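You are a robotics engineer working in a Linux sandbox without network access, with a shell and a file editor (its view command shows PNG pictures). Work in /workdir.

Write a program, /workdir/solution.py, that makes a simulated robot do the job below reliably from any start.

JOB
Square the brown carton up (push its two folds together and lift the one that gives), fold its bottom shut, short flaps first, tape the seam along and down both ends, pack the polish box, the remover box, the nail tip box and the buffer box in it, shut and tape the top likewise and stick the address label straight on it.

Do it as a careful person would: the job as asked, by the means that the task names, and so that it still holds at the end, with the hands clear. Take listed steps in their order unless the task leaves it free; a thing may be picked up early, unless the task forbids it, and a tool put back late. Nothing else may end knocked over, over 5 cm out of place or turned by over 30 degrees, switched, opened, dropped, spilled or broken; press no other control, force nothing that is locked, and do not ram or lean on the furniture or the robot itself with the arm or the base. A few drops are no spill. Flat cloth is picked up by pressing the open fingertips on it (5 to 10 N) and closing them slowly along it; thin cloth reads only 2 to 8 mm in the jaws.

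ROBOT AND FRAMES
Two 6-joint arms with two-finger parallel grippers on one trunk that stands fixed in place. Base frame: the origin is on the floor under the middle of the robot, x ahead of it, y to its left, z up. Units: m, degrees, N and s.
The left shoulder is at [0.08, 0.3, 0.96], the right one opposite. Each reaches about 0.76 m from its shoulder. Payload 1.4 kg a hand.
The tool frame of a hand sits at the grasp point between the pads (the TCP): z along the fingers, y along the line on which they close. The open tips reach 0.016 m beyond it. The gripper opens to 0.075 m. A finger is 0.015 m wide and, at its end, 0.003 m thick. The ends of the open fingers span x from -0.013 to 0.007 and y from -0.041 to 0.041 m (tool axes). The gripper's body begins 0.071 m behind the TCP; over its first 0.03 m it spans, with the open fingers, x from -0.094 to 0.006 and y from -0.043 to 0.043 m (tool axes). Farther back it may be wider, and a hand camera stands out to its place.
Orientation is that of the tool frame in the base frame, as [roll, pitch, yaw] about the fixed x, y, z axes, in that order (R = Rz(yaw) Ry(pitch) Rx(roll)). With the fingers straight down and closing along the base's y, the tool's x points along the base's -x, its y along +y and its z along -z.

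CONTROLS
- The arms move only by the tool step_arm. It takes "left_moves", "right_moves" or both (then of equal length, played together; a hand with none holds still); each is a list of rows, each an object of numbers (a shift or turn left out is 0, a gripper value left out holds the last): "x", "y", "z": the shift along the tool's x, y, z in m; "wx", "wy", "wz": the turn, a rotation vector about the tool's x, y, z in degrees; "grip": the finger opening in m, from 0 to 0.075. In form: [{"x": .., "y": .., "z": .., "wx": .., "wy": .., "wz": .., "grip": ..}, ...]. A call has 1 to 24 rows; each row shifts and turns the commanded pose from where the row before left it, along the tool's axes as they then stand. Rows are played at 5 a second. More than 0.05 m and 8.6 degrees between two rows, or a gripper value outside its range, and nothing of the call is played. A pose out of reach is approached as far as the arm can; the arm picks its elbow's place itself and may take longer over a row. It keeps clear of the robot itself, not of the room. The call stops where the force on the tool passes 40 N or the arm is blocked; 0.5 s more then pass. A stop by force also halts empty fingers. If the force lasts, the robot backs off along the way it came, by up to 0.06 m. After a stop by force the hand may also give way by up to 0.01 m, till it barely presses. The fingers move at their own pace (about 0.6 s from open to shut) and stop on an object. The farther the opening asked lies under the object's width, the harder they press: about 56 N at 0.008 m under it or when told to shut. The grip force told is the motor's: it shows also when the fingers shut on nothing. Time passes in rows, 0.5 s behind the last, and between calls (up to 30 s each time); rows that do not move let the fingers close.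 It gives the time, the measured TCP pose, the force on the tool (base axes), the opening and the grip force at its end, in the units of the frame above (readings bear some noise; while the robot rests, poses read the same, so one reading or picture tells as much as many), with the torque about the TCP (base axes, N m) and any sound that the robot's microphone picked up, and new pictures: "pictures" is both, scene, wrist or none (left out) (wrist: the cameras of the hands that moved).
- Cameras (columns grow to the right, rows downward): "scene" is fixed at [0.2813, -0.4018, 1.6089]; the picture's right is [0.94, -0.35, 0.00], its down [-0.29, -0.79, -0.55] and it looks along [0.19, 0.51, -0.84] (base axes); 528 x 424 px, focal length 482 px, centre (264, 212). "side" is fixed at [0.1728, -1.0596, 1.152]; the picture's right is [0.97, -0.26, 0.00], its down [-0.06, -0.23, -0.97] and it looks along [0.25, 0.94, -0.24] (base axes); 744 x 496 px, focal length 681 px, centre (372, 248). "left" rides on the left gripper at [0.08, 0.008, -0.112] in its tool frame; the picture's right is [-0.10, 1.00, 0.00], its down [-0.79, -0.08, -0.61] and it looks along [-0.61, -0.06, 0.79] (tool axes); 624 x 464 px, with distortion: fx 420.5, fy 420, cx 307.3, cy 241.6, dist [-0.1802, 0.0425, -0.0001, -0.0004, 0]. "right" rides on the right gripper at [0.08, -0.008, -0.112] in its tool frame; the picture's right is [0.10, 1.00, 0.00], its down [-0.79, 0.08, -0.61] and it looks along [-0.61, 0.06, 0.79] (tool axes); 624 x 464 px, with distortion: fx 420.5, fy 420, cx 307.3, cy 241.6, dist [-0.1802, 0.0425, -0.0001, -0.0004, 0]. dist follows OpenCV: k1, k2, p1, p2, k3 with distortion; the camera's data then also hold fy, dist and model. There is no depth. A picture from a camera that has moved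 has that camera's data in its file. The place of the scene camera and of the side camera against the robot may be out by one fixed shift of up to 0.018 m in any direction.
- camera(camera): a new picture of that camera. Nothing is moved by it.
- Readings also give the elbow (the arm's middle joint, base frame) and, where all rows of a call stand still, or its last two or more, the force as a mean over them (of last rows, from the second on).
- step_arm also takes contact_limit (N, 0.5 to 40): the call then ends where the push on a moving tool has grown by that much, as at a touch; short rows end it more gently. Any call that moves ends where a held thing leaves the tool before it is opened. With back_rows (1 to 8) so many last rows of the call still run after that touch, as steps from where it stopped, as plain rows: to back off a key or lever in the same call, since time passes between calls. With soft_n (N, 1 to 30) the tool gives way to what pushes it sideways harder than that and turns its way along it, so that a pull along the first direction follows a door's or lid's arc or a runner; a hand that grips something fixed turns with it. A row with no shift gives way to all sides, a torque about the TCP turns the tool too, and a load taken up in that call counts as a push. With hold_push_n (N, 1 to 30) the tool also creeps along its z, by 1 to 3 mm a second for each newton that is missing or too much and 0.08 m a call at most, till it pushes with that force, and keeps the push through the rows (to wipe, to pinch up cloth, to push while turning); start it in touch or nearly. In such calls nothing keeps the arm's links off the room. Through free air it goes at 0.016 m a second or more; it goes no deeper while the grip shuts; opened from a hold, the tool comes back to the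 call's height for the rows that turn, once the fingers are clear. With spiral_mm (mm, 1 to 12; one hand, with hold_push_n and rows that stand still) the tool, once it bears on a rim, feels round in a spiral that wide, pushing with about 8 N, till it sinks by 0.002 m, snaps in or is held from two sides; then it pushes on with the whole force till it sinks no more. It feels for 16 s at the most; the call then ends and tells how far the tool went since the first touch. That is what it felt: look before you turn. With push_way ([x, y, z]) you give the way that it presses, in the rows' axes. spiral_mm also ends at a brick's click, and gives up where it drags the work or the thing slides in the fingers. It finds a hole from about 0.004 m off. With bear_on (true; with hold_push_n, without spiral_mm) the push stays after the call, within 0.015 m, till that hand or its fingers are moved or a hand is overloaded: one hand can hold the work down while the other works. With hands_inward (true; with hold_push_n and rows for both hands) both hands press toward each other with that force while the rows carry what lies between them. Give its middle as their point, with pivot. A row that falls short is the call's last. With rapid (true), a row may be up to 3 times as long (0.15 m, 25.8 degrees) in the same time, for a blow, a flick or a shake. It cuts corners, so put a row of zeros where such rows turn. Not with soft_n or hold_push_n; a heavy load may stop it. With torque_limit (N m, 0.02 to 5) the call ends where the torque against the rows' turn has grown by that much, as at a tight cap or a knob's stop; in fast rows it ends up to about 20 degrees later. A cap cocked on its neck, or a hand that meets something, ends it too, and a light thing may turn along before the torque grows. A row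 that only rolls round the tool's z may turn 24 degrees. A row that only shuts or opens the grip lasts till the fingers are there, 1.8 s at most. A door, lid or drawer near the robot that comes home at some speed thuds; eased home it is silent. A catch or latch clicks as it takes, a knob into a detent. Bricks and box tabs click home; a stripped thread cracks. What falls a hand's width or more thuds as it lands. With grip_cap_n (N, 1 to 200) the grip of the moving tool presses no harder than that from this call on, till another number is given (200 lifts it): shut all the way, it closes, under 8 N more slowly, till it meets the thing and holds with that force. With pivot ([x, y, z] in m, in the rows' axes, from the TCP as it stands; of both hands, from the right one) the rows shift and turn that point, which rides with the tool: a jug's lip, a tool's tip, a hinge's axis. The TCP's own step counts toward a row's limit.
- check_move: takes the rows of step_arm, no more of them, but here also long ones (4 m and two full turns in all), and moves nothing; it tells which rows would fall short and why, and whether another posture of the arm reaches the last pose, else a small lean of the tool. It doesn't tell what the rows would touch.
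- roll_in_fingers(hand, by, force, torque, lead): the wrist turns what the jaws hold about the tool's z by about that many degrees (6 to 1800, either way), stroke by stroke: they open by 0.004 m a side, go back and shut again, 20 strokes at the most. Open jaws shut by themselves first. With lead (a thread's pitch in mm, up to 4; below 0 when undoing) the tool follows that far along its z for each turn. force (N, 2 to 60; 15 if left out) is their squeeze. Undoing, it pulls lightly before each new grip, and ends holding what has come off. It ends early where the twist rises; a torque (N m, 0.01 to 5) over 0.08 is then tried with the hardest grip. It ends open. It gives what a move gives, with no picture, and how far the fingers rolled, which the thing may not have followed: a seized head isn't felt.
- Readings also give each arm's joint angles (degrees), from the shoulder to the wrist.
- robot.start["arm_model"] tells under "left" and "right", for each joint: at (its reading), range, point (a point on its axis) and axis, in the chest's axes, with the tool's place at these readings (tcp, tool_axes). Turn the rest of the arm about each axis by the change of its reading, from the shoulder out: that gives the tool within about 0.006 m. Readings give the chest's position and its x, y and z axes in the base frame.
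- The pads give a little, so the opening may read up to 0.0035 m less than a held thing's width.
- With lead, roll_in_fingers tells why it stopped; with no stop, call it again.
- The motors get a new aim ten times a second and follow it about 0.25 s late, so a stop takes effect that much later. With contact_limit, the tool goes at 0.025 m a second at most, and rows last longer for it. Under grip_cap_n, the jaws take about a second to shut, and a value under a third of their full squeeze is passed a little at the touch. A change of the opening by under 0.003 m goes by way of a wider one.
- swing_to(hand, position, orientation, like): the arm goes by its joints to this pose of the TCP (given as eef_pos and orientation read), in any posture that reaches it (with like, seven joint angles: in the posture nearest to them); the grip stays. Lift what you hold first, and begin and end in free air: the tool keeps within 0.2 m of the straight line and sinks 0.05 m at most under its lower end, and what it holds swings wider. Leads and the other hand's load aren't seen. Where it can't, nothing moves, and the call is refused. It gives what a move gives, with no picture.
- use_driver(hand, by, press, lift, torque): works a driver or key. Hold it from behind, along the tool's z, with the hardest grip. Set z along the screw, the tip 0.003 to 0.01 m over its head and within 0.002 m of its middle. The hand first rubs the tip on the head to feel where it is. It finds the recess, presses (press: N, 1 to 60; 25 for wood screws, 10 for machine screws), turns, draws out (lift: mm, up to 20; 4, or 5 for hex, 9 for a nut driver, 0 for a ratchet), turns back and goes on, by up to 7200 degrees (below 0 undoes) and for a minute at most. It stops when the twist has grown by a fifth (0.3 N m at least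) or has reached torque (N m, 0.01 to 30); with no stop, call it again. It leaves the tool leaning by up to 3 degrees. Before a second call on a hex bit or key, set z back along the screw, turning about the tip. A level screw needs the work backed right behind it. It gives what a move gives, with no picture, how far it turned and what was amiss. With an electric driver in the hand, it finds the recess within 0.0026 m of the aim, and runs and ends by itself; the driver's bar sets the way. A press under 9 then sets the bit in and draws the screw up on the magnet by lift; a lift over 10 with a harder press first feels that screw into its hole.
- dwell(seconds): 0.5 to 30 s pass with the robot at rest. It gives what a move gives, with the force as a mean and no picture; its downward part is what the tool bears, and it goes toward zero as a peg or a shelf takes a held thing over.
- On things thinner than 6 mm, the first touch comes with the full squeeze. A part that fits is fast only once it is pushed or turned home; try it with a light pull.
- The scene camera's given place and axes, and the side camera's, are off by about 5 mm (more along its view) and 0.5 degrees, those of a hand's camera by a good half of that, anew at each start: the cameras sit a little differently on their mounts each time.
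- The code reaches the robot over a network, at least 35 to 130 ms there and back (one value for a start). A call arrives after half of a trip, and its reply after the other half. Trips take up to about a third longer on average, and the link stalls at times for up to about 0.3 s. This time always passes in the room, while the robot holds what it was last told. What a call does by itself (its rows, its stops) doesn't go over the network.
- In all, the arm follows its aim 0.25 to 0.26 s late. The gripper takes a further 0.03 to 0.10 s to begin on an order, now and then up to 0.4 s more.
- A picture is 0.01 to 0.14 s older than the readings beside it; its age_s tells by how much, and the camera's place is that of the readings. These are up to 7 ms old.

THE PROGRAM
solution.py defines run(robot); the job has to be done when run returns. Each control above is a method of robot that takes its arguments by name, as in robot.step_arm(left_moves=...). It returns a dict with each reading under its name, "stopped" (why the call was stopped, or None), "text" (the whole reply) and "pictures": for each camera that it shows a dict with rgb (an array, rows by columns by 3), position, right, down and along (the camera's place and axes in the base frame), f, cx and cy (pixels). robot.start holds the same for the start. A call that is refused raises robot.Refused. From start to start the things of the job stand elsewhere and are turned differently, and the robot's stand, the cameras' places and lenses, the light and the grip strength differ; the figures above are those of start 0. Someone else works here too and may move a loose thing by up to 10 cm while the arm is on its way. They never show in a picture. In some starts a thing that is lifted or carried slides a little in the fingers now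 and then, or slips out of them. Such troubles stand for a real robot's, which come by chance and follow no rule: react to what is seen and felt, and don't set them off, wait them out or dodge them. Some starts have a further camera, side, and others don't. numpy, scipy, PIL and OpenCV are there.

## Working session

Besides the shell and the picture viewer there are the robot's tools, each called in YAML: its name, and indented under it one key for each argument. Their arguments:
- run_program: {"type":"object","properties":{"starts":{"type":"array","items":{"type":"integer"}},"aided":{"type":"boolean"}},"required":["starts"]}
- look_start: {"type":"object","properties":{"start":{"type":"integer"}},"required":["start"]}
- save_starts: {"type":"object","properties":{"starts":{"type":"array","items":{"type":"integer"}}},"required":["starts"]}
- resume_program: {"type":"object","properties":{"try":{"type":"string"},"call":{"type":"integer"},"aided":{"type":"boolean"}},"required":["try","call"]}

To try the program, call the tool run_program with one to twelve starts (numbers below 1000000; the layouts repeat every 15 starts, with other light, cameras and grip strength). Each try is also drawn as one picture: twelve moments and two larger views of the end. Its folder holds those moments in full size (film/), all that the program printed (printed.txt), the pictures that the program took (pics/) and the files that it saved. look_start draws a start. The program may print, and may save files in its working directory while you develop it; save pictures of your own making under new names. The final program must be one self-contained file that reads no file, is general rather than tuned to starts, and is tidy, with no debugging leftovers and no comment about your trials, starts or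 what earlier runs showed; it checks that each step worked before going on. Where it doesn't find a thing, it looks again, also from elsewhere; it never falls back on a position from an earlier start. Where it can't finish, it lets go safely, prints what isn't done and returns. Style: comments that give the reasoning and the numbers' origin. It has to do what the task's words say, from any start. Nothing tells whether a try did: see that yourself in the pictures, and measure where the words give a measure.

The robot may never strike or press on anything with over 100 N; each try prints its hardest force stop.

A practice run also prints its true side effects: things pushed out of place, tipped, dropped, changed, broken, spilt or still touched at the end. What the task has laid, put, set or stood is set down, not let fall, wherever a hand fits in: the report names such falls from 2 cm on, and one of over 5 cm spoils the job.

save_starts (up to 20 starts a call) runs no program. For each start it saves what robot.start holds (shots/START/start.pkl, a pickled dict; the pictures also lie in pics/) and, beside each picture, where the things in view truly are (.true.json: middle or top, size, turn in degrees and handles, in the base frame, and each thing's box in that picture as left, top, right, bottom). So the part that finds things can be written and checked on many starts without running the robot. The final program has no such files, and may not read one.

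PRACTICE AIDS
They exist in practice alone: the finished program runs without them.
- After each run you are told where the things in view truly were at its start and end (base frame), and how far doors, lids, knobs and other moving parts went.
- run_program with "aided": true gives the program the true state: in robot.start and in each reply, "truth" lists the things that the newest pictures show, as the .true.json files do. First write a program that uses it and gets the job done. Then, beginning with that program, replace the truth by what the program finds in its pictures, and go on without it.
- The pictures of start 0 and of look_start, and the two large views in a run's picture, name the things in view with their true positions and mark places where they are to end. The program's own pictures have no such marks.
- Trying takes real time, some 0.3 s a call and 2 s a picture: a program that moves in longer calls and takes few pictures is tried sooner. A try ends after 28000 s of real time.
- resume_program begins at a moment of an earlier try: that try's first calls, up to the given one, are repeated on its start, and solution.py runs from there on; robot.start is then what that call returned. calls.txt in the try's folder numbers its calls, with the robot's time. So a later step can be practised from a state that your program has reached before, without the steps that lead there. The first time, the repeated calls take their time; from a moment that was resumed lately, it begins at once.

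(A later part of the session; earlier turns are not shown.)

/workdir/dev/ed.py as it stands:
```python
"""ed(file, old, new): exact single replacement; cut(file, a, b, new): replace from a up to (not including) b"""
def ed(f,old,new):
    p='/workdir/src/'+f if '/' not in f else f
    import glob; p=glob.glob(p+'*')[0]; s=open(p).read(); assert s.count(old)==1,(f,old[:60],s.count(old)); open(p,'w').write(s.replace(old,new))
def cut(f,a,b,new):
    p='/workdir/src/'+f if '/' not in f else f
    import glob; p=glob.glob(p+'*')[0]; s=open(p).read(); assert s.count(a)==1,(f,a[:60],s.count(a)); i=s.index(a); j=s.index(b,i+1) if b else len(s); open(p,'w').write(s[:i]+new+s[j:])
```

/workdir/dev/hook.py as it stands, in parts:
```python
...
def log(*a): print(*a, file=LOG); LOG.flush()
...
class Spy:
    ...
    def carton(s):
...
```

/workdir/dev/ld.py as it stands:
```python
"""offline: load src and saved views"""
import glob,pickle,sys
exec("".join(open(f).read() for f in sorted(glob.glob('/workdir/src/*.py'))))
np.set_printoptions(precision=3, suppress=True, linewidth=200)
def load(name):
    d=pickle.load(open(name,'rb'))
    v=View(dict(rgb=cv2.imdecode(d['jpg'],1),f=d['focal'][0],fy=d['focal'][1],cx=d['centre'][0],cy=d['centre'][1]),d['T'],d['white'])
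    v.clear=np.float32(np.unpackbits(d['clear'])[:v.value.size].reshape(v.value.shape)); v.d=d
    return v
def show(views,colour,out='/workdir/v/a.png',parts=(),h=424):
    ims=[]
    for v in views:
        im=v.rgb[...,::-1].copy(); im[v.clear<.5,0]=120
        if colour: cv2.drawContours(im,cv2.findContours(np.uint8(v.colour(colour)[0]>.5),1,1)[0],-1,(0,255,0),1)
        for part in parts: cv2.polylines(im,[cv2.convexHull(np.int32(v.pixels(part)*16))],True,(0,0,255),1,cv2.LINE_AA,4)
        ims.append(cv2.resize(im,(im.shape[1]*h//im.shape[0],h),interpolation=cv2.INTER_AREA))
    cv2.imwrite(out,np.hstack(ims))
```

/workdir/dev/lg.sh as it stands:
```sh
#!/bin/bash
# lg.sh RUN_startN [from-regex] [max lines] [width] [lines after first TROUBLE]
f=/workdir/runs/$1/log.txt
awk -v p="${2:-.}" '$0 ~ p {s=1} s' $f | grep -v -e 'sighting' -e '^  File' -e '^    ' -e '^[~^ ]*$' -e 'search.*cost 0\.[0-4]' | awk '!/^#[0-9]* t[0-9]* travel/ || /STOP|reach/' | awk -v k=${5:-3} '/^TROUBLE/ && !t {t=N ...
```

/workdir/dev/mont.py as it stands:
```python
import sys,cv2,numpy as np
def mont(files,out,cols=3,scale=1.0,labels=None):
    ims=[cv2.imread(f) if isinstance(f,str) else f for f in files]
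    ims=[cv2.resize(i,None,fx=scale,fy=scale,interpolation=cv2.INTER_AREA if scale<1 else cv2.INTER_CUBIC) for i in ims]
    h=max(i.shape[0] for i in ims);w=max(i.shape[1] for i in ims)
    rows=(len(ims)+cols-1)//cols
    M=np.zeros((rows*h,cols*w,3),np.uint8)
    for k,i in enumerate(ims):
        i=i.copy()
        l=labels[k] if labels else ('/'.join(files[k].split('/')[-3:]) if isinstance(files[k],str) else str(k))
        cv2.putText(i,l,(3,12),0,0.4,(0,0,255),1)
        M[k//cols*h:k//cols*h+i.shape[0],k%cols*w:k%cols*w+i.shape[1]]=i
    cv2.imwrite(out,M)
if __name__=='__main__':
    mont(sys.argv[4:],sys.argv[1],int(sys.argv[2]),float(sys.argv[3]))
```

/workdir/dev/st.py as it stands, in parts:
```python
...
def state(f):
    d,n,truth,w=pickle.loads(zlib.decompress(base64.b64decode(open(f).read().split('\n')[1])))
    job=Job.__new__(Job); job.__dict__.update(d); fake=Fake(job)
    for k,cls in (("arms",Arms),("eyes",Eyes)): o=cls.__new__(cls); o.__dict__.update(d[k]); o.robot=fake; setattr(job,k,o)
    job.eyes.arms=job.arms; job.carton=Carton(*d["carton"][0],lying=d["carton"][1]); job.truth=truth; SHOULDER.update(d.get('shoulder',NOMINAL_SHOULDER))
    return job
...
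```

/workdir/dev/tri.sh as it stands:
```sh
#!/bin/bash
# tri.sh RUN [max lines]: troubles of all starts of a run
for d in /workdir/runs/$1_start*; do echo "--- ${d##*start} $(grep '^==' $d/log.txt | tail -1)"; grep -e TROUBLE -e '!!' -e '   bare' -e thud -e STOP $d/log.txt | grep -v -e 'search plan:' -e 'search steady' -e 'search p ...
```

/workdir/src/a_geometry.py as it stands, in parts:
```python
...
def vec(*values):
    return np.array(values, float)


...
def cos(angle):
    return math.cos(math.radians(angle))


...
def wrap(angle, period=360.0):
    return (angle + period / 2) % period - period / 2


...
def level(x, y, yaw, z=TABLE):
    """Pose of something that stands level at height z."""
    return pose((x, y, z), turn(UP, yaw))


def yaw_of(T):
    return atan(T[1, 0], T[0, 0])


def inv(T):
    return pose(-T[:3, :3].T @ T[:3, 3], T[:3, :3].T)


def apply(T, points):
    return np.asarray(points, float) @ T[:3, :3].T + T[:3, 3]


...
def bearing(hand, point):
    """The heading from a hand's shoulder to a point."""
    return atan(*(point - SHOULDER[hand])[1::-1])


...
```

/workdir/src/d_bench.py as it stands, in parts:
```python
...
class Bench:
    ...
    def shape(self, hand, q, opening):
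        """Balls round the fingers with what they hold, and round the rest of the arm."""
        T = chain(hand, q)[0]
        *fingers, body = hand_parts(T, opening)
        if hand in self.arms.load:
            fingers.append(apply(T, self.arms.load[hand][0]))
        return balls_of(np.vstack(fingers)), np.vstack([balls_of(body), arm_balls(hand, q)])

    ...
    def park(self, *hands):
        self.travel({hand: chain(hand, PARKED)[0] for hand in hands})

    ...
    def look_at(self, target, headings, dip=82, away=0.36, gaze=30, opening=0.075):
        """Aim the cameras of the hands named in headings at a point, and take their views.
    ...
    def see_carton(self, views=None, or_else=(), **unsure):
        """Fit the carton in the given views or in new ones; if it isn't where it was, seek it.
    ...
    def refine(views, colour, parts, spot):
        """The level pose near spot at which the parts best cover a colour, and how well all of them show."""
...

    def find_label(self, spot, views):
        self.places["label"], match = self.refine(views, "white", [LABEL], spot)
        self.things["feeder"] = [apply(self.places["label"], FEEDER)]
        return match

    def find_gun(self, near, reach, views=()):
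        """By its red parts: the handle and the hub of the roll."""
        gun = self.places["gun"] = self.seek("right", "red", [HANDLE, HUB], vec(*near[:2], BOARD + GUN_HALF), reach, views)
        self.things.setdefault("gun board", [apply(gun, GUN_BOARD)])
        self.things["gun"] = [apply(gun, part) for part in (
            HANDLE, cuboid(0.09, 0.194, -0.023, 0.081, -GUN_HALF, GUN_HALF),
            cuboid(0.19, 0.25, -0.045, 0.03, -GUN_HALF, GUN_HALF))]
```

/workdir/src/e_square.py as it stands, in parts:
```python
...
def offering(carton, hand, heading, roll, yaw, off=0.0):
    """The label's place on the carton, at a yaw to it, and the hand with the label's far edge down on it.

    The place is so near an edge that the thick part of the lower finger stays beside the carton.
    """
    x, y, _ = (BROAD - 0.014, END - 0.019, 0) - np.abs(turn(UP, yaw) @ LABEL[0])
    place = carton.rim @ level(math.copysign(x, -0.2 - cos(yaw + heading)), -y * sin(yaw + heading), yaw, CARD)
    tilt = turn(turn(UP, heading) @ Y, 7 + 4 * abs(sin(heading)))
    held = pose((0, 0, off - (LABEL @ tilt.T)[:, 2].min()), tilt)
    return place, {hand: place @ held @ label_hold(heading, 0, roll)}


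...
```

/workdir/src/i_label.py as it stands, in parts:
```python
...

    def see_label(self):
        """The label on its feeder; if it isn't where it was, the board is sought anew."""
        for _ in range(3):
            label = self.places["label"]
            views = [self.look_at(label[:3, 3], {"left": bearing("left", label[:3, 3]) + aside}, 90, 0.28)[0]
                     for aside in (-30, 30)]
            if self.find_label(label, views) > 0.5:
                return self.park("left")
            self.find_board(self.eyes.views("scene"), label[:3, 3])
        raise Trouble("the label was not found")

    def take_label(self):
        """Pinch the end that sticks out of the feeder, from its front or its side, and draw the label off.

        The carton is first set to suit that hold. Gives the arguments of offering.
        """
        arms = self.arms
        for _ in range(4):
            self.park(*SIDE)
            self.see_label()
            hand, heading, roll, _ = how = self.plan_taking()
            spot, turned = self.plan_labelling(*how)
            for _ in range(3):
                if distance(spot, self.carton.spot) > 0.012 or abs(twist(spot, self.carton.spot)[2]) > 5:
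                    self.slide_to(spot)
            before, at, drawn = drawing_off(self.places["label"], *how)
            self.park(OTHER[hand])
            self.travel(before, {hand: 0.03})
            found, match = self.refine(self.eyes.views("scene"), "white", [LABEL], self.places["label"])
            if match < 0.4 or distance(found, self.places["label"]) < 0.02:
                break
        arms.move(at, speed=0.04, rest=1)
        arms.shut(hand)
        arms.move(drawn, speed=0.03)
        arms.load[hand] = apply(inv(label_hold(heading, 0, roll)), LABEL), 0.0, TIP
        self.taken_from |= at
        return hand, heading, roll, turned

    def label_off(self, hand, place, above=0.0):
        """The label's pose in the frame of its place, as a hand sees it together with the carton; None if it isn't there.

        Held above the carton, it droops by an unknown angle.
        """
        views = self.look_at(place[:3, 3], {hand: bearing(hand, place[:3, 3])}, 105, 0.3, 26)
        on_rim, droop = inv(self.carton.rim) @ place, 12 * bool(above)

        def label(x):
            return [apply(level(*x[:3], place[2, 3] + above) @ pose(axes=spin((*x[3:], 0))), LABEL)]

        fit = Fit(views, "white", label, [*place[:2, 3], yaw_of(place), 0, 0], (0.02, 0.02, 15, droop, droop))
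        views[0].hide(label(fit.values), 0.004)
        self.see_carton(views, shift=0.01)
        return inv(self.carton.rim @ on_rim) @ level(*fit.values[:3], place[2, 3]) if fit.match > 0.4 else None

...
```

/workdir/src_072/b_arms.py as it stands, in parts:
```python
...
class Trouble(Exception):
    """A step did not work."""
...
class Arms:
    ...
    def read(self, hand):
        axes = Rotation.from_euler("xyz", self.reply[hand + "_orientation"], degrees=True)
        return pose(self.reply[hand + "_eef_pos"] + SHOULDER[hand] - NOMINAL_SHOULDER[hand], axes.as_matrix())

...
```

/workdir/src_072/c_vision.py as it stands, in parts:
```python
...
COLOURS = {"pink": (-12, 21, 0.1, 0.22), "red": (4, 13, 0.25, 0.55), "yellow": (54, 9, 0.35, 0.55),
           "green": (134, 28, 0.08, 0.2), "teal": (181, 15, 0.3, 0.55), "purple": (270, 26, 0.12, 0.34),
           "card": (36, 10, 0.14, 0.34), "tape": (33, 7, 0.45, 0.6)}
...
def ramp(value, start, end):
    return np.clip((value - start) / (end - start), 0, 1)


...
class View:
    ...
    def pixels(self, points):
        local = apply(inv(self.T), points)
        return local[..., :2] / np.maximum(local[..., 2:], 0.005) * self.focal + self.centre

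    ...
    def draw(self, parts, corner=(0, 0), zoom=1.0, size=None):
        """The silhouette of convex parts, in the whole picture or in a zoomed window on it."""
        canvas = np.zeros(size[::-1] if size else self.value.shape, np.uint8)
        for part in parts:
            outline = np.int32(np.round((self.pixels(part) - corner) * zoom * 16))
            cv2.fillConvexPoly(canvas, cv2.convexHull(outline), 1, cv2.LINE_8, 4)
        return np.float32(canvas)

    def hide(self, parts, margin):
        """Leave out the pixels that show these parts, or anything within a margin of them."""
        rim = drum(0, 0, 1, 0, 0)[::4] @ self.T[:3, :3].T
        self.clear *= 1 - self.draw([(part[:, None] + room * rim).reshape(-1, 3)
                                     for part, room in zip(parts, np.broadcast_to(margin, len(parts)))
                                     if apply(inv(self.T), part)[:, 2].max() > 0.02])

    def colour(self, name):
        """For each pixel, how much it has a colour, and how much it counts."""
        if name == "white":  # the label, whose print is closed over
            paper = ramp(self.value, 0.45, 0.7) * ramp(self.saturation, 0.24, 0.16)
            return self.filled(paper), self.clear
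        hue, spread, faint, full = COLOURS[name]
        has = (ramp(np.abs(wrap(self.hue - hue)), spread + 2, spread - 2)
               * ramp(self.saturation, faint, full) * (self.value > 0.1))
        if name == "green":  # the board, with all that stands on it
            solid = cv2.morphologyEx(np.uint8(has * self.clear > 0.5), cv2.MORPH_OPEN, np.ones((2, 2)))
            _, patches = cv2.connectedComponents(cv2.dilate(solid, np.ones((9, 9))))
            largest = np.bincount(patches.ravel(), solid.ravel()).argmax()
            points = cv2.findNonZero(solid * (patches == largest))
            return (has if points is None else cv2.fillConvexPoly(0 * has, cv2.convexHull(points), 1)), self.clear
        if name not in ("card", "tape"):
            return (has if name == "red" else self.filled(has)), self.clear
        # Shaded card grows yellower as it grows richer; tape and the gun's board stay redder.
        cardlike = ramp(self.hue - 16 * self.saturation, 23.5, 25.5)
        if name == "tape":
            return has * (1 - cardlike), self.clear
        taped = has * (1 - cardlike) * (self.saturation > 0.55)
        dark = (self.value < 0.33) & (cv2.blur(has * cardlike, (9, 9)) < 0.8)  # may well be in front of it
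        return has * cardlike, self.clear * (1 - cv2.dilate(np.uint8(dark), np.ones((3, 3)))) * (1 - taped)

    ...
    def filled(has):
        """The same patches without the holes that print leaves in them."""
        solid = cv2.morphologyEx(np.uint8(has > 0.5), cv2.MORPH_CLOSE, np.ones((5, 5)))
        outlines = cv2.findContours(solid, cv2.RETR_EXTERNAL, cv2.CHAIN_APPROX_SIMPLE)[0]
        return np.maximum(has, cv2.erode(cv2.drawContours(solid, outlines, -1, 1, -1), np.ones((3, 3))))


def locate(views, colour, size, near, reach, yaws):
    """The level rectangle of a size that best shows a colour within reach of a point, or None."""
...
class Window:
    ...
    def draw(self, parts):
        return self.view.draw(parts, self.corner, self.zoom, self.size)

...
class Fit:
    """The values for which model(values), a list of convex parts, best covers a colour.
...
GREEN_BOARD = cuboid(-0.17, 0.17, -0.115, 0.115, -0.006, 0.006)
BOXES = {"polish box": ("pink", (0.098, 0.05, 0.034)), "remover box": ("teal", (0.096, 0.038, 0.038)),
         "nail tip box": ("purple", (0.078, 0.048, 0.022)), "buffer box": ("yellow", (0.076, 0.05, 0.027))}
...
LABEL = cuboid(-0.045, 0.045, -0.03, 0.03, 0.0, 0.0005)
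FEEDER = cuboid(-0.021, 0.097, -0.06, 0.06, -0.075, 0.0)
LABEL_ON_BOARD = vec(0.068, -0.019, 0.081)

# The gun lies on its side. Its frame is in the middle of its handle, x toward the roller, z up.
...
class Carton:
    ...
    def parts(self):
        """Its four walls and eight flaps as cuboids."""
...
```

```bash
cd /workdir; dev/tri.sh 075 7 | cut -c1-125
```

```text
--- 15 == stick_label (call 571)
TROUBLE seek:1067 nothing green of the right size was found
--- 16 == square_up (call 46)
#71 t140 open_folds:1399 L[.39 .01 .745] e[-106 78 -11] F[-1 1 0] w0 R[.442 -.291 .877] e[-17 -12 -12] F[-1 0 0] w0 STOP 5 (l
TROUBLE open_folds:1399 5 (left hand): the force on the tool passed its limit at 54 N (the readings are from 
#89 t178 open_folds:1399 L[.396 .017 .75 ] e[-95 87 -8] F[-1 0 -1] w0 R[.432 -.277 .88 ] e[-22 0 -10] F[2 -1 1] w0 STOP 5 (le
TROUBLE open_folds:1399 5 (left hand): the force on the tool passed its limit at 53 N (the readings are from 
TROUBLE open_folds:1393 a finger slid over its fold
#116 t232 open_folds:1370 L[.405 .039 .77 ] e[-1 0 8] F[-1 0 0] w0 R[.389 -.328 .825] e[-1 3 10] F[0 0 -1] w0 STOP 6 (left ha
TROUBLE open_folds:1370 6 (left hand): the force on the tool passed its limit at 40 N (the readings are from 
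--- 18 == stick_label (call 574)
 search plan_tipping:1443 0.273 -0.0352 -5.15 -33.4 25.6 38 0.46 cost 1.61 !! 8.0s
 search plan_tipping:1443 0.379 -0.0135 -5.41 -54.7 31.1 19 -0.0654 cost 1.51 !! 10.2s
TROUBLE pick:1919 the remover box is not between the fingers
#379 t808 pick:1924 R[.338 .01 .797] e[4 -1 0] F[0 0 0] w20 STOP 3 (right hand): the held thing left the tool
TROUBLE pick:1924 3 (right hand): the held thing left the tool
TROUBLE seek:1067 nothing pink of the right size was found
--- 20 == job.tape_seam( ) (call 398)
 bare 0.000 [0.346 0.45 0.436] [1.059 0.811 0.858]
 bare 0.007 [0.381 0.456 0.44 ] [1.031 0.803 0.853]
 bare 0.000 [0.384 0.451 0.44 ] [0.989 0.781 0.824]
 bare 0.000 [0.398 0.448 0.436] [1.031 0.82 0.867]
 bare 0.000 [0.372 0.452 0.438] [0.995 0.78 0.824]
 bare 0.007 [0.41 0.458 0.443] [0.972 0.771 0.819]
TROUBLE tape_seam:1889 the tape has gaps
--- 21 == stick_label (call 617)
#325 t673 follow:832 R[.353 -.228 .963] e[13 44 24] F[2 0 1] w22 heard: thud
TROUBLE follow:832 17 (right hand): the held thing left the tool
#343 t704 follow:832 R[.397 -.086 .849] e[20 3 33] F[-2 0 6] w74 STOP 7 (right hand): the force on the tool passed its limit 
TROUBLE follow:832 7 (right hand): the force on the tool passed its limit at 54 N (the readings are from
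#344 t706 follow:832 R[.403 -.092 .842] e[25 -2 25] F[-1 0 6] w74 STOP 4 (right hand): the force on the tool passed its limit
TROUBLE follow:832 4 (right hand): the force on the tool passed its limit at 47 N (the readings are from
#361 t734 travel:826 R[.41 -.096 .825] e[30 -7 9] F[1 2 1] w74 STOP 4 (right hand): the force on the tool passed its limit at
--- 22 == tape_seam (call 180)
TROUBLE open_folds:1393 a finger slid over its fold
#75 t122 open_folds:1392 L[.459 -.035 .744] e[-50 98 -80] F[-1 2 -1] w0 R[.588 -.383 .742] e[69 -93 -31] F[-4 2 1] w0 STOP 11
TROUBLE open_folds:1392 11 (left hand): the arm was blocked
#93 t150 open_folds:1392 L[.483 -.033 .747] e[-38 107 -85] F[-1 2 0] w0 R[.57 -.388 .743] e[54 -98 -35] F[-2 -2 -1] w0 STOP 1
TROUBLE open_folds:1392 12 (left hand): the arm was blocked
#95 t154 follow:831 L[.441 -.069 .861] e[5 -5 4] F[2 -2 0] w0 R[.522 -.389 .878] e[-3 4 2] F[-2 1 0] w0 heard: thud
#191 t380 take_gun:1675 R[.6 -.519 .986] e[-1 1 -13] F[0 0 0] w22 G(-8 -1 18 a-62) STOP 10 (right hand): the arm was blocked
--- 23 == tape_seam (call 134)
 bare 0.140 [0.708 0.685 0.722] [0.388 0.399 0.382]
 bare 0.145 [0.71 0.695 0.724] [0.388 0.395 0.382]
 bare 0.140 [0.702 0.694 0.72 ] [0.426 0.429 0.415]
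 bare 0.145 [0.705 0.696 0.722] [0.426 0.431 0.413]
 bare 0.121 [0.716 0.732 0.701] [0.395 0.379 0.412]
 bare 0.128 [0.714 0.71 0.701] [0.402 0.404 0.414]
 bare 0.134 [0.716 0.709 0.714] [0.404 0.41 0.409]
--- 25 == stick_label (call 482)
TROUBLE seek:1067 nothing green of the right size was found
--- 26 == clear_hands (call 635)
TROUBLE open_folds:1396 the fold did not give
 search plan_tipping:1443 0.377 -0.118 -11.2 -53.9 15 38 0.863 cost 3.15 !! 6.7s
 search choose:804 87.2 46 cost 1.90 !! 0.4s
--- 27 == stand_upright (call 202)
 search plan_tipping:1443 0.349 -0.0507 1.15 -47.8 38 38 -0.342 cost 2.93 !! 13.3s
TROUBLE tip_over:1458 the carton is not between the fingers
 search plan_tipping:1443 0.349 -0.0485 0.423 -47 36.6 37.6 -0.33 cost 3.12 !! 13.5s
TROUBLE tip_over:1458 the carton is not between the fingers
 search plan_tipping:1443 0.345 -0.0541 0.432 -46.8 38 37.8 -0.348 cost 2.98 !! 12.6s
TROUBLE tip_over:1458 the carton is not between the fingers
 search plan_tipping:1443 0.355 -0.124 -6.72 -48.5 37.4 38 -0.519 cost 2.77 !! 12.3s
--- 29 == stick_label (call 477)
TROUBLE seek:1067 nothing pink of the right size was found
```

```bash
cd /workdir; for s in 15 18 21 29; do echo "--- $s"; dev/lg.sh 075_start$s '== stick_label' 200 135 60 | grep -e 'white' -e 'line_up' -e 'take_label' -e 'plan_lab' -e 'slide_to' | head -9; done
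```

```text
--- 15
 fit124 find_label:1103 white m0.96 .589 .340 -4.9 true ([.59, .341, .821], -95.0)
#584 slide_to:2061 L[.378 .102 .808] e[-6 10 -6] F[0 5 0] R[.439 -.104 .804] e[2 -9 -4] F[-2 -5 1] | C[.403 -.003 .79 ] y15 p-90 w89 T9
#585 slide_to:2061 L[.357 .12 .804] R[.463 -.124 .803] | C[.404 -.005 .79 ] y19 p-90 w89 T90 
 fit127 take_label:2094 white m0.00 .628 .327 -8.7 true ([.59, .341, .821], -95.0)
#595 take_label:2097 L[.557 .344 .826] e[-1 -2 5] w30 
#596 take_label:2098 L[.556 .344 .825] e[-2 -2 4] 
#597 take_label:2099 L[.517 .347 .853] 
#599 line_up:2133 L[.413 .074 .871] e[-1 -4 3] 
 fit128 label_off:2115 white m0.21 .442 .047 -87.0 42.4 -6.2 true ([.422, .043, .861], -161.0)
--- 18
 fit114 find_label:1103 white m0.14 .219 .282 101.7 true ([.376, .245, .821], 85.0)
--- 21
 fit123 find_label:1103 white m0.90 .497 .280 74.9 true ([.501, .28, .821], -14.0)
#629 slide_to:2061 L[.368 -.032 .806] e[0 15 -9] F[0 6 1] R[.391 -.246 .803] e[4 -8 -4] | C[.374 -.139 .79 ] y4 p-90 w88 bB90 fB90 T90 
#630 slide_to:2061 L[.325 -.042 .801] R[.422 -.289 .801] | C[.367 -.166 .79 ] y18 p-90 w88 bB90 fB90 T90 
 fit126 take_label:2094 white m-.00 .504 .281 75.6 true ([.501, .28, .821], -14.0)
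#640 take_label:2097 L[.483 .252 .821] w30 
#641 take_label:2098 L[.483 .252 .824] 
#642 take_label:2099 L[.473 .213 .85 ] 
#645 line_up:2133 L[.382 -.081 .87 ] 
 fit127 label_off:2115 white m0.24 .400 -.103 -75.2 26.9 14.3 true ([.382, -.11, .859], -161.0)
--- 29
 fit95 find_label:1103 white m0.16 .573 .381 141.0 true ([.563, .401, .821], -16.0)
```

```bash
cd /workdir; python3 dev/mont.py v/a.png 2 0.7 runs/075_start15/fit128.jpg runs/075_start21/fit127.jpg; for s in 18 29; do grep -e 'green m' -e 'white m' runs/075_start$s/log.txt | head -5 | cut -c1-120; done; grep 'line_up\|label_off' runs/075_start21/log.txt | cut -c1-150 | head -5
```

```text
   fit29 seek:1062<find_board:1083 green m0.75 0.290 0.241 -8.8 0.0s true (None, None)
   fit30 seek:1062<find_board:1086 green m0.48 0.356 0.292 -77.0 0.0s true (None, None)
   fit31 seek:1062<find_board:1086 green m0.88 0.293 0.237 -4.8 0.0s true (None, None)
   fit36 find_label:1103<find_board:1093 white m0.15 0.212 0.296 108.7 0.1s true ([0.377, 0.245, 0.821], 85.0)
   fit114 find_label:1103<see_label:2072 white m0.14 0.219 0.282 101.7 0.1s true ([0.376, 0.245, 0.821], 85.0)
   fit29 seek:1062<find_board:1083 green m0.99 0.528 0.347 74.1 0.0s true (None, None)
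   fit30 seek:1062<find_board:1086 green m0.73 0.472 0.378 -64.5 0.0s true (None, None)
   fit31 seek:1062<find_board:1086 green m0.82 0.522 0.342 73.7 0.1s true (None, None)
   fit36 find_label:1103<find_board:1093 white m0.25 0.569 0.374 130.5 0.0s true ([0.563, 0.401, 0.821], -16.0)
   fit95 find_label:1103<see_label:2072 white m0.16 0.573 0.381 141.0 0.1s true ([0.563, 0.401, 0.821], -16.0)
#645 t1316 line_up:2133<stick_label:2149 L[.382 -.081 .87 ] e[1 1 1] F[0 -1 2] w0 
   fit127 label_off:2115<line_up:2135 white m0.24 0.400 -0.103 -75.2 26.9 14.3 0.1s true ([0.382, -0.11, 0.859], -161.0)
```

View /workdir/v/a.png

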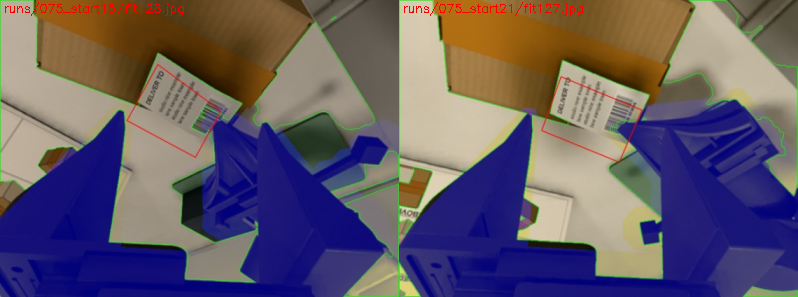

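```bash
cd /workdir; python3 - <<'E'
import cv2,numpy as np
r=lambda f:cv2.imread('/workdir/runs/075_start'+f+'.jpg')
rows=[np.hstack([r('18/fit029'),r('18/fit031')]),np.hstack([r('29/fit029'),r('29/fit036')])]
cv2.imwrite('/workdir/v/a.png',np.vstack([cv2.resize(x,(1300,x.shape[0]*1300//x.shape[1])) for x in rows]))
E
```

```text
(no output)
```

View /workdir/v/a.png

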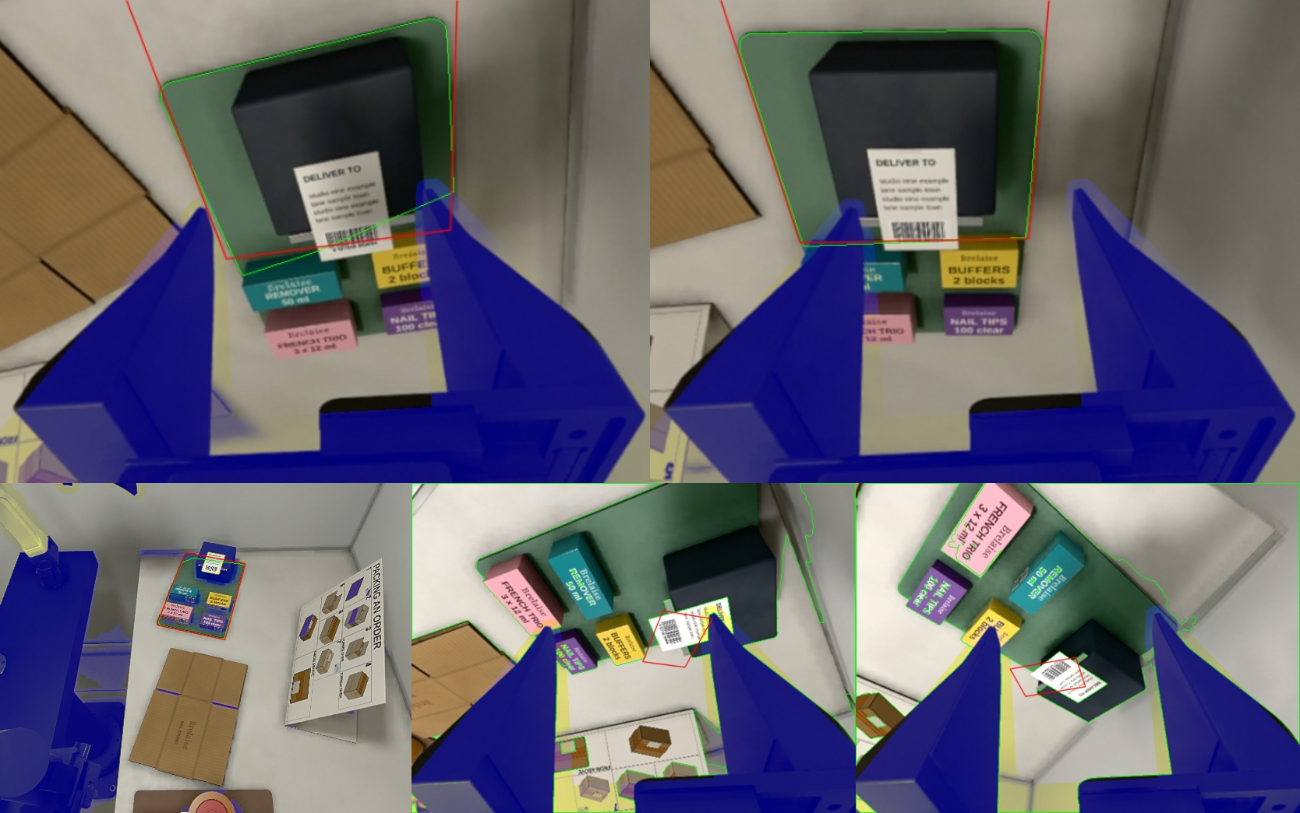

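```bash
cd /workdir
cat > /tmp/e.py <<'E'
exec(open('/workdir/dev/ed.py').read())
ed('c_','return self.filled(paper), self.clear','return self.filled(paper * self.clear), self.clear')
cut('c_','''        hue, spread, faint, full = COLOURS[name]''','''        if name not in ("card", "tape"):''','''        if name == "green":  # the board, with all that stands on it
            return self.patch(sum(self.tint(each) for each in (name, *(box[0] for box in BOXES.values())))), self.clear
        has = self.tint(name)
''')
ed('c_','''    def colour(self, name):''','''    def tint(self, name):
        hue, spread, faint, full = COLOURS[name]
        return ramp(np.abs(wrap(self.hue - hue)), spread + 2, spread - 2) * ramp(self.saturation, faint, full) * (self.value > 0.1)

    def patch(self, has):
        """The convex hull of the largest cluster of pixels."""
        solid = cv2.morphologyEx(np.uint8(has * self.clear > 0.5), cv2.MORPH_OPEN, np.ones((2, 2)))
        _, clusters = cv2.connectedComponents(cv2.dilate(solid, np.ones((9, 9))))
        points = cv2.findNonZero(solid * (clusters == np.bincount(clusters.ravel(), solid.ravel()).argmax()))
        return 0 * has if points is None else cv2.fillConvexPoly(0 * has, cv2.convexHull(points), 1)

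    def colour(self, name):''')
ed('c_','''LABEL_ON_BOARD = vec(0.068, -0.019, 0.081)
''','''LABEL_ON_BOARD = vec(0.068, -0.019, 0.081)
''')
cut('d_','''    def find_label(''','''    def find_gun(''','''    def find_label(self, spot, views):
        """Seek the label round a pose, which stands if it isn't seen; tells whether it was."""
        for view in views:  # only the board and the dark feeder set it off; the table is white too
            view.clear *= view.patch(view.colour("green")[0] + (view.value < 0.25))
        rough = locate(views, "white", np.ptp(LABEL, axis=0)[:2], spot[:3, 3], 0.12, yaw_of(spot) + np.arange(-40, 41, 5))
        found, match = self.refine(views, "white", [LABEL], spot if rough is None else rough)
        self.places["label"] = found if match > 0.6 else spot
        self.things["feeder"] = [apply(self.places["label"], FEEDER)]
        return match > 0.6

''')
cut('i_','''    def see_label(''','''    def take_label(''','''    def see_label(self):
        """The label on its feeder, from two sides and from ever farther off."""
        label = self.places["label"]
        for aside, away in ((25, 0.28), (10, 0.34), (40, 0.4)):
            views = [self.look_at(label[:3, 3], {"left": bearing("left", label[:3, 3]) + s * aside}, 100, away, 26)[0]
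                     for s in (-1, 1)]
            if self.find_label(label, views):
                return self.park("left")
        raise Trouble("the label was not found")

''')
ed('i_','''        fit = Fit(views, "white", label, [*place[:2, 3], yaw_of(place), 0, 0], (0.02, 0.02, 15, droop, droop))
        views[0].hide(label(fit.values), 0.004)
        self.see_carton(views, shift=0.01)
''','''        clear = view.clear
        view.clear = clear * view.draw(self.carton.parts())  # the table beside it is white too
        fit = Fit([view], "white", label, [*place[:2, 3], yaw_of(place), 0, 0], (0.02, 0.02, 15, droop, droop))
        view.clear = clear
        view.hide(label(fit.values), 0.004)
        self.see_carton([view], shift=0.01)
''')
ed('i_','''        views = self.look_at(place[:3, 3], {hand: b''','''        view, = self.look_at(place[:3, 3], {hand: b''')
ed('e_','-0.2 - cos(yaw + heading)','-0.85 - cos(yaw + heading)')
E
python3 /tmp/e.py; cat > /tmp/t1.py <<'E'
exec(open('/workdir/dev/st.py').read())
import re
for d in sorted(glob.glob('/workdir/runs/075_start*')+glob.glob('/workdir/runs/072_start[239]')):
    job=state(d+'/state_survey.txt'); out=''; L=open(d+'/log.txt').read()
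    for k in re.findall(r'fit(\d+) find_label',L)[:2]:
        f=pickle.load(open(d+'/fit%03d.pkl'%int(k),'rb')); V=lambda:[load(d+'/'+v) for v in f['views']]; T=V()[0].d['truth']; t=T['address label']; true=level(*t['centre'][:2],t['yaw']+90,.821)
        if not out:
            b=T['green work board']; B=level(*b['centre'][:2],b['yaw']+90)
            for vs in (V()[:1],V()):
                s=locate(vs,'green',(.34,.23),B[:3,3]+(.08,.05,0),.15,range(-90,90,5)); s,m=job.refine(vs,'green',[GREEN_BOARD],s); e=inv(B)@s; out+=' board %s %.0f m%.2f'%(np.int32(e[:2,3]*1000),wrap(yaw_of(e),180),m)
        ok=job.find_label(true@level(.05,-.04,15,0),V()); e=inv(true)@job.places['label']; out+='  label %s %s %.1f'%(ok,np.int32(e[:2,3]*1000),yaw_of(e))
    print(d[-11:],out)
E
python3 /tmp/t1.py
```

```text
/072_start2  board [-6  0] 0 m0.95 board [-8  0] 0 m0.86  label True [-2 -3] 2.0  label True [ 0 -2] 0.0
/072_start3  board [-1 -1] -1 m1.00 board [ 0 -1] -0 m0.87  label True [2 0] -0.8
/072_start9  board [ 4 -4] 1 m0.85 board [ 4 -3] 1 m0.80  label True [3 0] -0.9  label True [1 1] -0.3
075_start15  board [-1  1] 2 m0.76 board [-1  2] 1 m0.94  label True [-3 -1] -0.6  label True [-1  0] -0.0
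075_start16  board [-1  1] -2 m0.89 board [-6  1] -2 m0.86  label True [ 0 -4] -0.3
075_start18  board [-1 -1] -0 m1.00 board [ 0 -1] -0 m0.87  label True [3 0] -0.5  label False [ 49 -39] 15.0
075_start20  board [0 2] 1 m0.92 board [-1  3] -0 m0.93  label True [-2  0] -0.6
075_start21  board [8 5] 3 m1.00 board [4 2] 1 m0.93  label True [0 2] 0.1  label True [-1  4] -1.2
075_start22  board [-41   0] 1 m0.62 board [-7  0] 1 m0.74  label True [2 2] -0.1
075_start23  board [0 0] -1 m0.85 board [2 0] -0 m1.00  label True [3 1] -0.6
075_start25  board [-2  0] 2 m0.92 board [-2  2] 0 m0.92  label True [-3  0] 0.7  label True [-1  0] 0.3
075_start26  board [ 0 -2] -1 m1.00 board [-5 -1] -1 m0.82  label True [ 3 -1] -1.6  label True [4 0] -1.8
075_start27  board [-3  1] 1 m0.90 board [-3  1] -0 m0.94  label True [-3 -2] -1.4
075_start29  board [-6 32] 29 m0.74 board [0 1] 1 m0.88  label True [-1  3] -2.3  label True [0 1] -0.0
```

```bash
cd /workdir; cat src/g_tape.py
```

```text
    # ----- taping

    def close_in(self, name, plan, find, grip):
        """Travel to the stance that plan() gives first, until the thing is seen from there where expected."""
        for _ in range(5):
            stance, *chosen = plan()
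            self.travel(stance, grip)
            before = self.places[name]
            find(before[:3, 3], 0.16, self.eyes.views(*stance))
            if distance(before, self.places[name]) < 0.015:
                return chosen
        raise Trouble(f"the {name} does not keep still")

    def plan_swing(self, gun, hold):
        """The right hand's way as it lifts the handle round the nose, and turns itself, till it has that hold."""
        blocks, last = self.blocks("gun", "gun board"), HANG - atan(hold[2, 2], hold[0, 2])

        def swinging(tilt, dip):
            T = gun @ pose(NOSE + turn(Y, tilt) @ (hold[:3, 3] - NOSE), hand_axes(0, dip))
            return {"right": pushing("right", T, GUN_WEIGHT * (0.3 + 0.25 * cos(tilt)) * UP)}

        def way(first, count=4):
            return [swinging(*both) for both in np.linspace((0, first), (HANG, last), count)]

        return way(*search(lambda dip: self.strain(way(dip), blocks, Blocks(self.carton.parts()), 0.03), (65, 45, 95)), 16)

    def take_gun(self):
        """The gun lies on its side and the wrist can't turn it upright: it has to swivel between the fingers.

        So the handle is lifted round the nose in a light grip, while the hand comes level.
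        """
        arms, hold, force = self.arms, gun_hold(-HANG), 7.0

        def plan():
            return {"right": shifted(self.plan_swing(self.places["gun"], hold)[0]["right"], (-0.03, 0, 0.09))},

        def handle(x):
            return [apply(arms.at("right") @ inv(shifted(gun_hold(x[0]), (x[1], 0, x[2]))), HANDLE)]

        for _ in range(6):
            last = self.places["gun"]
            self.close_in("gun", plan, self.find_gun, {"right": 0.07})
            if "gun's place" not in self.places or distance(last, self.places["gun"]) > 0.02:
                self.places["gun's place"] = self.places["gun"]  # it goes back to where it was put, by whomever
            way = self.plan_swing(self.places["gun"], hold)
            arms.move({"right": shifted(way[0]["right"], 0.05 * UP)}, {"right": shifted(way[0]["right"], -0.002 * UP)}, rest=1)
            arms.shut("right", force=force)
            del self.things["gun"]
            self.check_gun()
            arms.move(*way, speed=0.07, rest=3)
            arms.shut("right")
            self.check_gun()
            fit = Fit(self.eyes.views("right"), "red", handle, (-HANG, 0, 0), (15, 0.006, 0.004))
            if fit.match > 0.5 and fit.values[0] < 14 - HANG:
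                self.bear_gun(hold)
                return arms.move({"right": shifted(arms.at("right"), 0.04 * UP)})
            self.let_gun_down(way)
            force = max(0.75 * force, 3)
        raise Trouble("the gun does not swivel between the fingers")

    def let_gun_down(self, way):
        """Let the handle down along the way by which it was lifted."""
        self.arms.shut("right", force=13)
        self.arms.move(*way[::-1], {"right": shifted(way[0]["right"], -0.005 * UP)}, speed=0.07, rest=2)
        self.arms.shut("right")
        self.seek_gun()

    def check_gun(self):
        if not self.has_gun():
            raise Trouble("the gun is not between the fingers")

    def has_gun(self):
        return 0.015 < self.arms.opening("right") < 0.028  # its handle is 0.022 thick

    def seek_gun(self):
        """Take the empty hand up from wherever the gun was let go, and see where that lies."""
        arms = self.arms
        arms.load.pop("right", None)
        arms.move({"right": arms.at("right")}, grip={"right": 0.05}, rest=3)
        arms.move({"right": shifted(arms.at("right"), (-0.03, 0, 0.09))}, speed=0.1, rest=2, grip={"right": 0.07})
        self.find_gun(arms.at("right")[:3, 3], 0.35, self.eyes.views("right"))

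    def bear_gun(self, hold):
        self.hold = hold
        self.arms.load["right"] = apply(inv(hold), GUN_POINTS), GUN_WEIGHT, apply(inv(hold), GUN_MIDDLE)

    def put_gun_back(self):
        """Stand it on its nose where it lay and let the handle down; if it then lies amiss, set it right."""
        arms, home = self.arms, self.places["gun's place"]
        if "right" in arms.load:
            load = arms.load.pop("right")
            way = self.plan_swing(home, self.hold)
            arms.load["right"] = load
            self.travel({"right": shifted(way[-1]["right"], 0.04 * UP)})
            self.check_gun()
            arms.move({"right": shifted(way[-1]["right"], -0.005 * UP)}, speed=0.04, rest=2)
            del arms.load["right"]
            arms.move(way[-1], rest=1)
            self.let_gun_down(way)
        for _ in range(2):
            off = inv(home @ pose(GUN_MIDDLE)) @ self.places["gun"] @ pose(GUN_MIDDLE)
            if distance(off, pose()) < 0.03 and abs(yaw_of(off)) < 15:
                return
            start, goal = (self.plan_swing(gun, gun_hold(-HANG))[0]["right"] for gun in (self.places["gun"], home))
            self.travel({"right": shifted(start, 0.06 * UP)}, {"right": 0.07})
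            arms.move({"right": shifted(start, -0.002 * UP)}, rest=1)
            arms.shut("right")
            self.check_gun()
            arms.move(*[{"right": shifted(T, lift * UP)} for T, lift in ((start, 0.02), (goal, 0.02), (goal, -0.005))], rest=2)
            self.seek_gun()

    def despite_slips(self, step, *arguments):
        """Do a step with the gun, and do it anew whenever the gun gets out of the fingers."""
        for _ in range(4):
            try:
                return step(*arguments)
            except Trouble:
                if self.has_gun() or "gun's place" not in self.places:
                    raise
            self.seek_gun()
        raise Trouble("the gun does not stay between the fingers")

    def rolling(self, *where, **how):
        return rolling(self.carton, self.hold, *where, **how)

    def steadying(self, x, y, heading, dip, force=0.0, off=0.0):
        """The left hand's shut fingers on top of the carton."""
        T = self.carton.rim @ tip_pose((x, y, CARD + off), hand_axes(heading, dip), APEX)
        return {"left": pushing("left", T, -force * UP, APEX)}

    def plan_tilts(self):
        """The gun's tilt at both ends of each stretch of tape."""
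        blocks, carton = self.blocks(), Blocks(self.carton.parts())

        def tilt_at(along, wish):
            return min(np.linspace(*wish[1:], 9), key=lambda tilt: ((tilt - wish[0]) / 60) ** 2
                       + self.strain([self.rolling(along, tilt, off=off) for off in (0, 0.02)], blocks, carton))

        return np.array([[tilt_at(*end) for end in zip(*stretch)] for stretch in zip(STRETCHES, TILTS)])

    def measure_hold(self, tilt=45):
        """Show the roller to the left camera, which looks along the seam, to see how the gun lies in the fingers."""
        for cameras in (("left", *self.eyes.fixed), ("left",)):
            self.travel(self.rolling(-0.07, tilt, off=0.012 + 0.01 * len(cameras)))
            self.check_gun()
            hand, hold = self.arms.at("right"), self.hold

            def held(x):
                """The hand sags under the gun, which has also swivelled by an unknown angle."""
                return shifted(hold, x[0] * vec(cos(tilt), -sin(tilt), 0)) @ pose(axes=turn(Y, x[1]))

            views = self.eyes.views(*cameras)
            for view in views:
                view.hide(self.carton.parts(), 0.004)
            fit = Fit(views, "tape", lambda x: [apply(hand @ inv(held(x)), part) for part in (ROLL, LEAD)], (0, 0), (0.004, 6))
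            if fit.match > 0.3:
                self.bear_gun(held(fit.values))

    def roll(self, stretch, tilts, attempt):
        """Roll along a stretch until the tape is heard to come off; each further pass lies a little elsewhere."""
        arms, (start, end), before = self.arms, STRETCHES[stretch], self.arms.rips
        force, wanted = (8, 2) if abs(start) < END else (5.5, 1)  # it sticks from about 4 N
        farther = math.copysign(0.006 * attempt, end - start)

        def at(share, force=0.0, off=0.0, trim=(0.0, 0.0)):
            return self.rolling(start + share * (end - start), np.interp(share, (0, 1), tilts), force, off, *trim)

        def roller(T):
            return apply(inv(self.carton.rim) @ T @ inv(self.hold), ROLLER)

        ahead = (roller(at(1)["right"]) - roller(at(0)["right"])) / (end - start)
        for aside in (0, 0.008, -0.008, 0.017, -0.017):
            aim = trim = vec(aside, farther)
            shares = np.linspace(0, 1, round(abs(end - start) / 0.02) + 1)
            for share, push, off in [(0, 0, 0.012), (0, force / 2, 0)] + [(share, force + attempt, 0) for share in shares]:
                arms.move(at(share, push, off, trim), speed=0.04, rest=1)
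                error = roller(at(share, 0, off, aim)["right"]) - roller(arms.at("right"))
                SPY.gun(self, at(share, 0, off, aim))  # DEV
                self.check_gun()
                if np.linalg.norm(error) > 0.028:  # it slipped over an edge
                    break
                trim = aim + np.clip(trim - aim + 0.6 * vec(error[0], error @ ahead), -0.012, 0.012)
            arms.move(at(share, off=0.004, trim=trim), at(share, off=0.015), rest=1)
            if arms.rips - before >= wanted - attempt:
                return
        if stretch == 2:
            raise Trouble("no tape comes onto the seam")

    def bare_stretches(self):
        """The stretches that are seen to lack tape somewhere. Tape is richer in colour than card, or it shines."""
        yaw = yaw_of(self.carton.spot)
        views = self.look_at(self.carton.rim[:3, 3], {hand: yaw - 75 * s for hand, s in SIDE.items()}, away=0.38)
        self.see_carton(views)
        carton, bare = self.carton, set()
        for view, s, stretches in zip(views, SIDE.values(), ((1, 0), (2, 3))):
            self.fit_carton([view], shift=0.004)  # takes up this view's own error
            for along in (*np.linspace(0, END - 0.007, 16), *(END + np.linspace(0.013, 0.037, 5))):
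                y, z = s * min(along, END), CARD - max(0.0, along - END)
                points = apply(self.carton.rim, [[(x, y, z) for x in np.linspace(*band, 16)]
                                                 for band in ((-0.016, 0.016), (-0.06, -0.036), (0.036, 0.06))])
                if view.sample(view.clear, points).min() > 0.9:
                    rich, bright = (np.median(view.sample(image, points), axis=1) for image in (view.saturation, view.value))
                    contrast = rich[0] - rich[1:].mean() + max(0.0, bright[0] / bright[1:].max() - 1)
                    if contrast < (0.15 if along < END else 0.08):
                        log("   bare %.3f %s %s" % (s * along, rich, bright))  # DEV
                        bare.add(stretches[int(along > END)])
            self.carton = carton
        return bare

    def steady(self, stances):
        """The left hand moves over to bear on the carton beside the seam, clear of the gun in these stances."""
        arms, blocks, carton = self.arms, self.blocks(), Blocks(self.carton.parts())

        def cost(*how):
            return self.strain([self.steadying(*how) | stance for stance in stances], blocks, carton)

        how = min((search(cost, (x, x - 0.006, x + 0.006), (0.03, -0.06, 0.08), (heading, heading - 35, heading + 35), (25, 12, 45))
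                   for x, heading in ((-0.06, -25), (0.06, -130))), key=lambda how: cost(*how))
        arms.move({"left": shifted(arms.at("left"), 0.03 * UP)})
        self.travel(self.steadying(*how, off=0.025), {"left": 0.0})
        self.fit_carton(self.eyes.views("left", "scene"), shift=0.006)
        arms.move(self.steadying(*how), self.steadying(*how, 17), speed=0.04, rest=1)

    def lay_tape(self, bare, attempt):
        """Two strips that overlap in the middle: the first has to hold the flaps before the left hand can leave them."""
        arms = self.arms
        views = self.look_at(self.carton.frame[:3, 3], {"right": yaw_of(self.carton.spot) + 75}, away=0.38)
        self.fit_carton(views + self.eyes.views("scene"), shift=0.015)
        self.take_gun()
        self.measure_hold()
        tilts = self.plan_tilts()

        def over(*ends, off=0.022):
            return [self.rolling(STRETCHES[stretch][end], tilts[stretch, end], off=off) for stretch, end in ends]

        if 2 in bare:
            self.roll(2, tilts[2], attempt)
        if 3 in bare:
            arms.move(*over((2, 1), (3, 1)))
            self.roll(3, tilts[3], attempt)
        arms.move(*over((2, 1), off=0.03))
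        if bare & {0, 1}:
            self.steady(over((1, 0), (1, 1), (0, 0), off=0.0))
            arms.move(*over((1, 0)), speed=0.1)
            if 1 in bare:
                self.roll(1, tilts[1], attempt)
            if 0 in bare:  # last, since this push may shift the carton
                arms.move(*over((1, 1), (0, 1)))
                self.roll(0, tilts[0], attempt)
            arms.move(*over((1, 1), (1, 0)), *over((2, 1), off=0.04), speed=0.1)

    def tape_seam(self):
        bare = set(range(len(STRETCHES)))
        for attempt in range(4):
            if attempt:
                self.travel(self.steadying(0, 0.055, -90, 45, off=0.025), {"left": 0.052})
                self.arms.move(self.steadying(0, 0.055, -90, 45), self.steadying(0, 0.055, -90, 45, 16))
            self.despite_slips(self.lay_tape, bare, attempt)
            self.arms.move({"left": self.arms.at("left")}, {"left": shifted(self.arms.at("left"), 0.03 * UP)})
            self.despite_slips(self.put_gun_back)
            bare = self.bare_stretches()
            if not bare:
                return
        raise Trouble("the tape has gaps")
```

```bash
cd /workdir; cat dev/x14.py | cut -c1-260; python3 dev/x14.py 075_start20 075_start23; python3 -c "
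from PIL import Image; print(Image.open('/workdir/v/a.png').size)"
```

```text
exec(open('/workdir/dev/ld.py').read())
import sys
ims=[]
for d in sys.argv[1:]:
    d='/workdir/runs/'+d; L=[l for l in open(d+'/log.txt') if re.search(r'fit_carton:\d+<bare_str',l)]
    for l in L[:4]:
        f=pickle.load(open(d+'/fit%03d.pkl'%int(re.search(r'fit(\d+)',l).group(1)),'rb')); v=load(d+'/'+f['views'][0]); v=v[0] if isinstance(v,tuple) else v
        c=Carton(*f['values']); s=1 if 'left' in f['views'][0] else -1
        g=apply(c.rim,[[(x,s*min(a,END),CARD-max(0,a-END)) for x in np.linspace(-.07,.07,56)] for a in np.linspace(0,END+.07,72)])
        ims.append(cv2.copyMakeBorder(np.uint8(np.clip(v.sample(v.rgb,g)[...,::-1]*1.5,0,255)),1,1,1,1,0))
while len(ims)%12: ims.append(0*ims[0])
cv2.imwrite('/workdir/v/a.png',cv2.resize(np.vstack([np.hstack(ims[i:i+12]) for i in range(0,len(ims),12)]),None,fx=1.5,fy=1.5))
(1044, 111)
```

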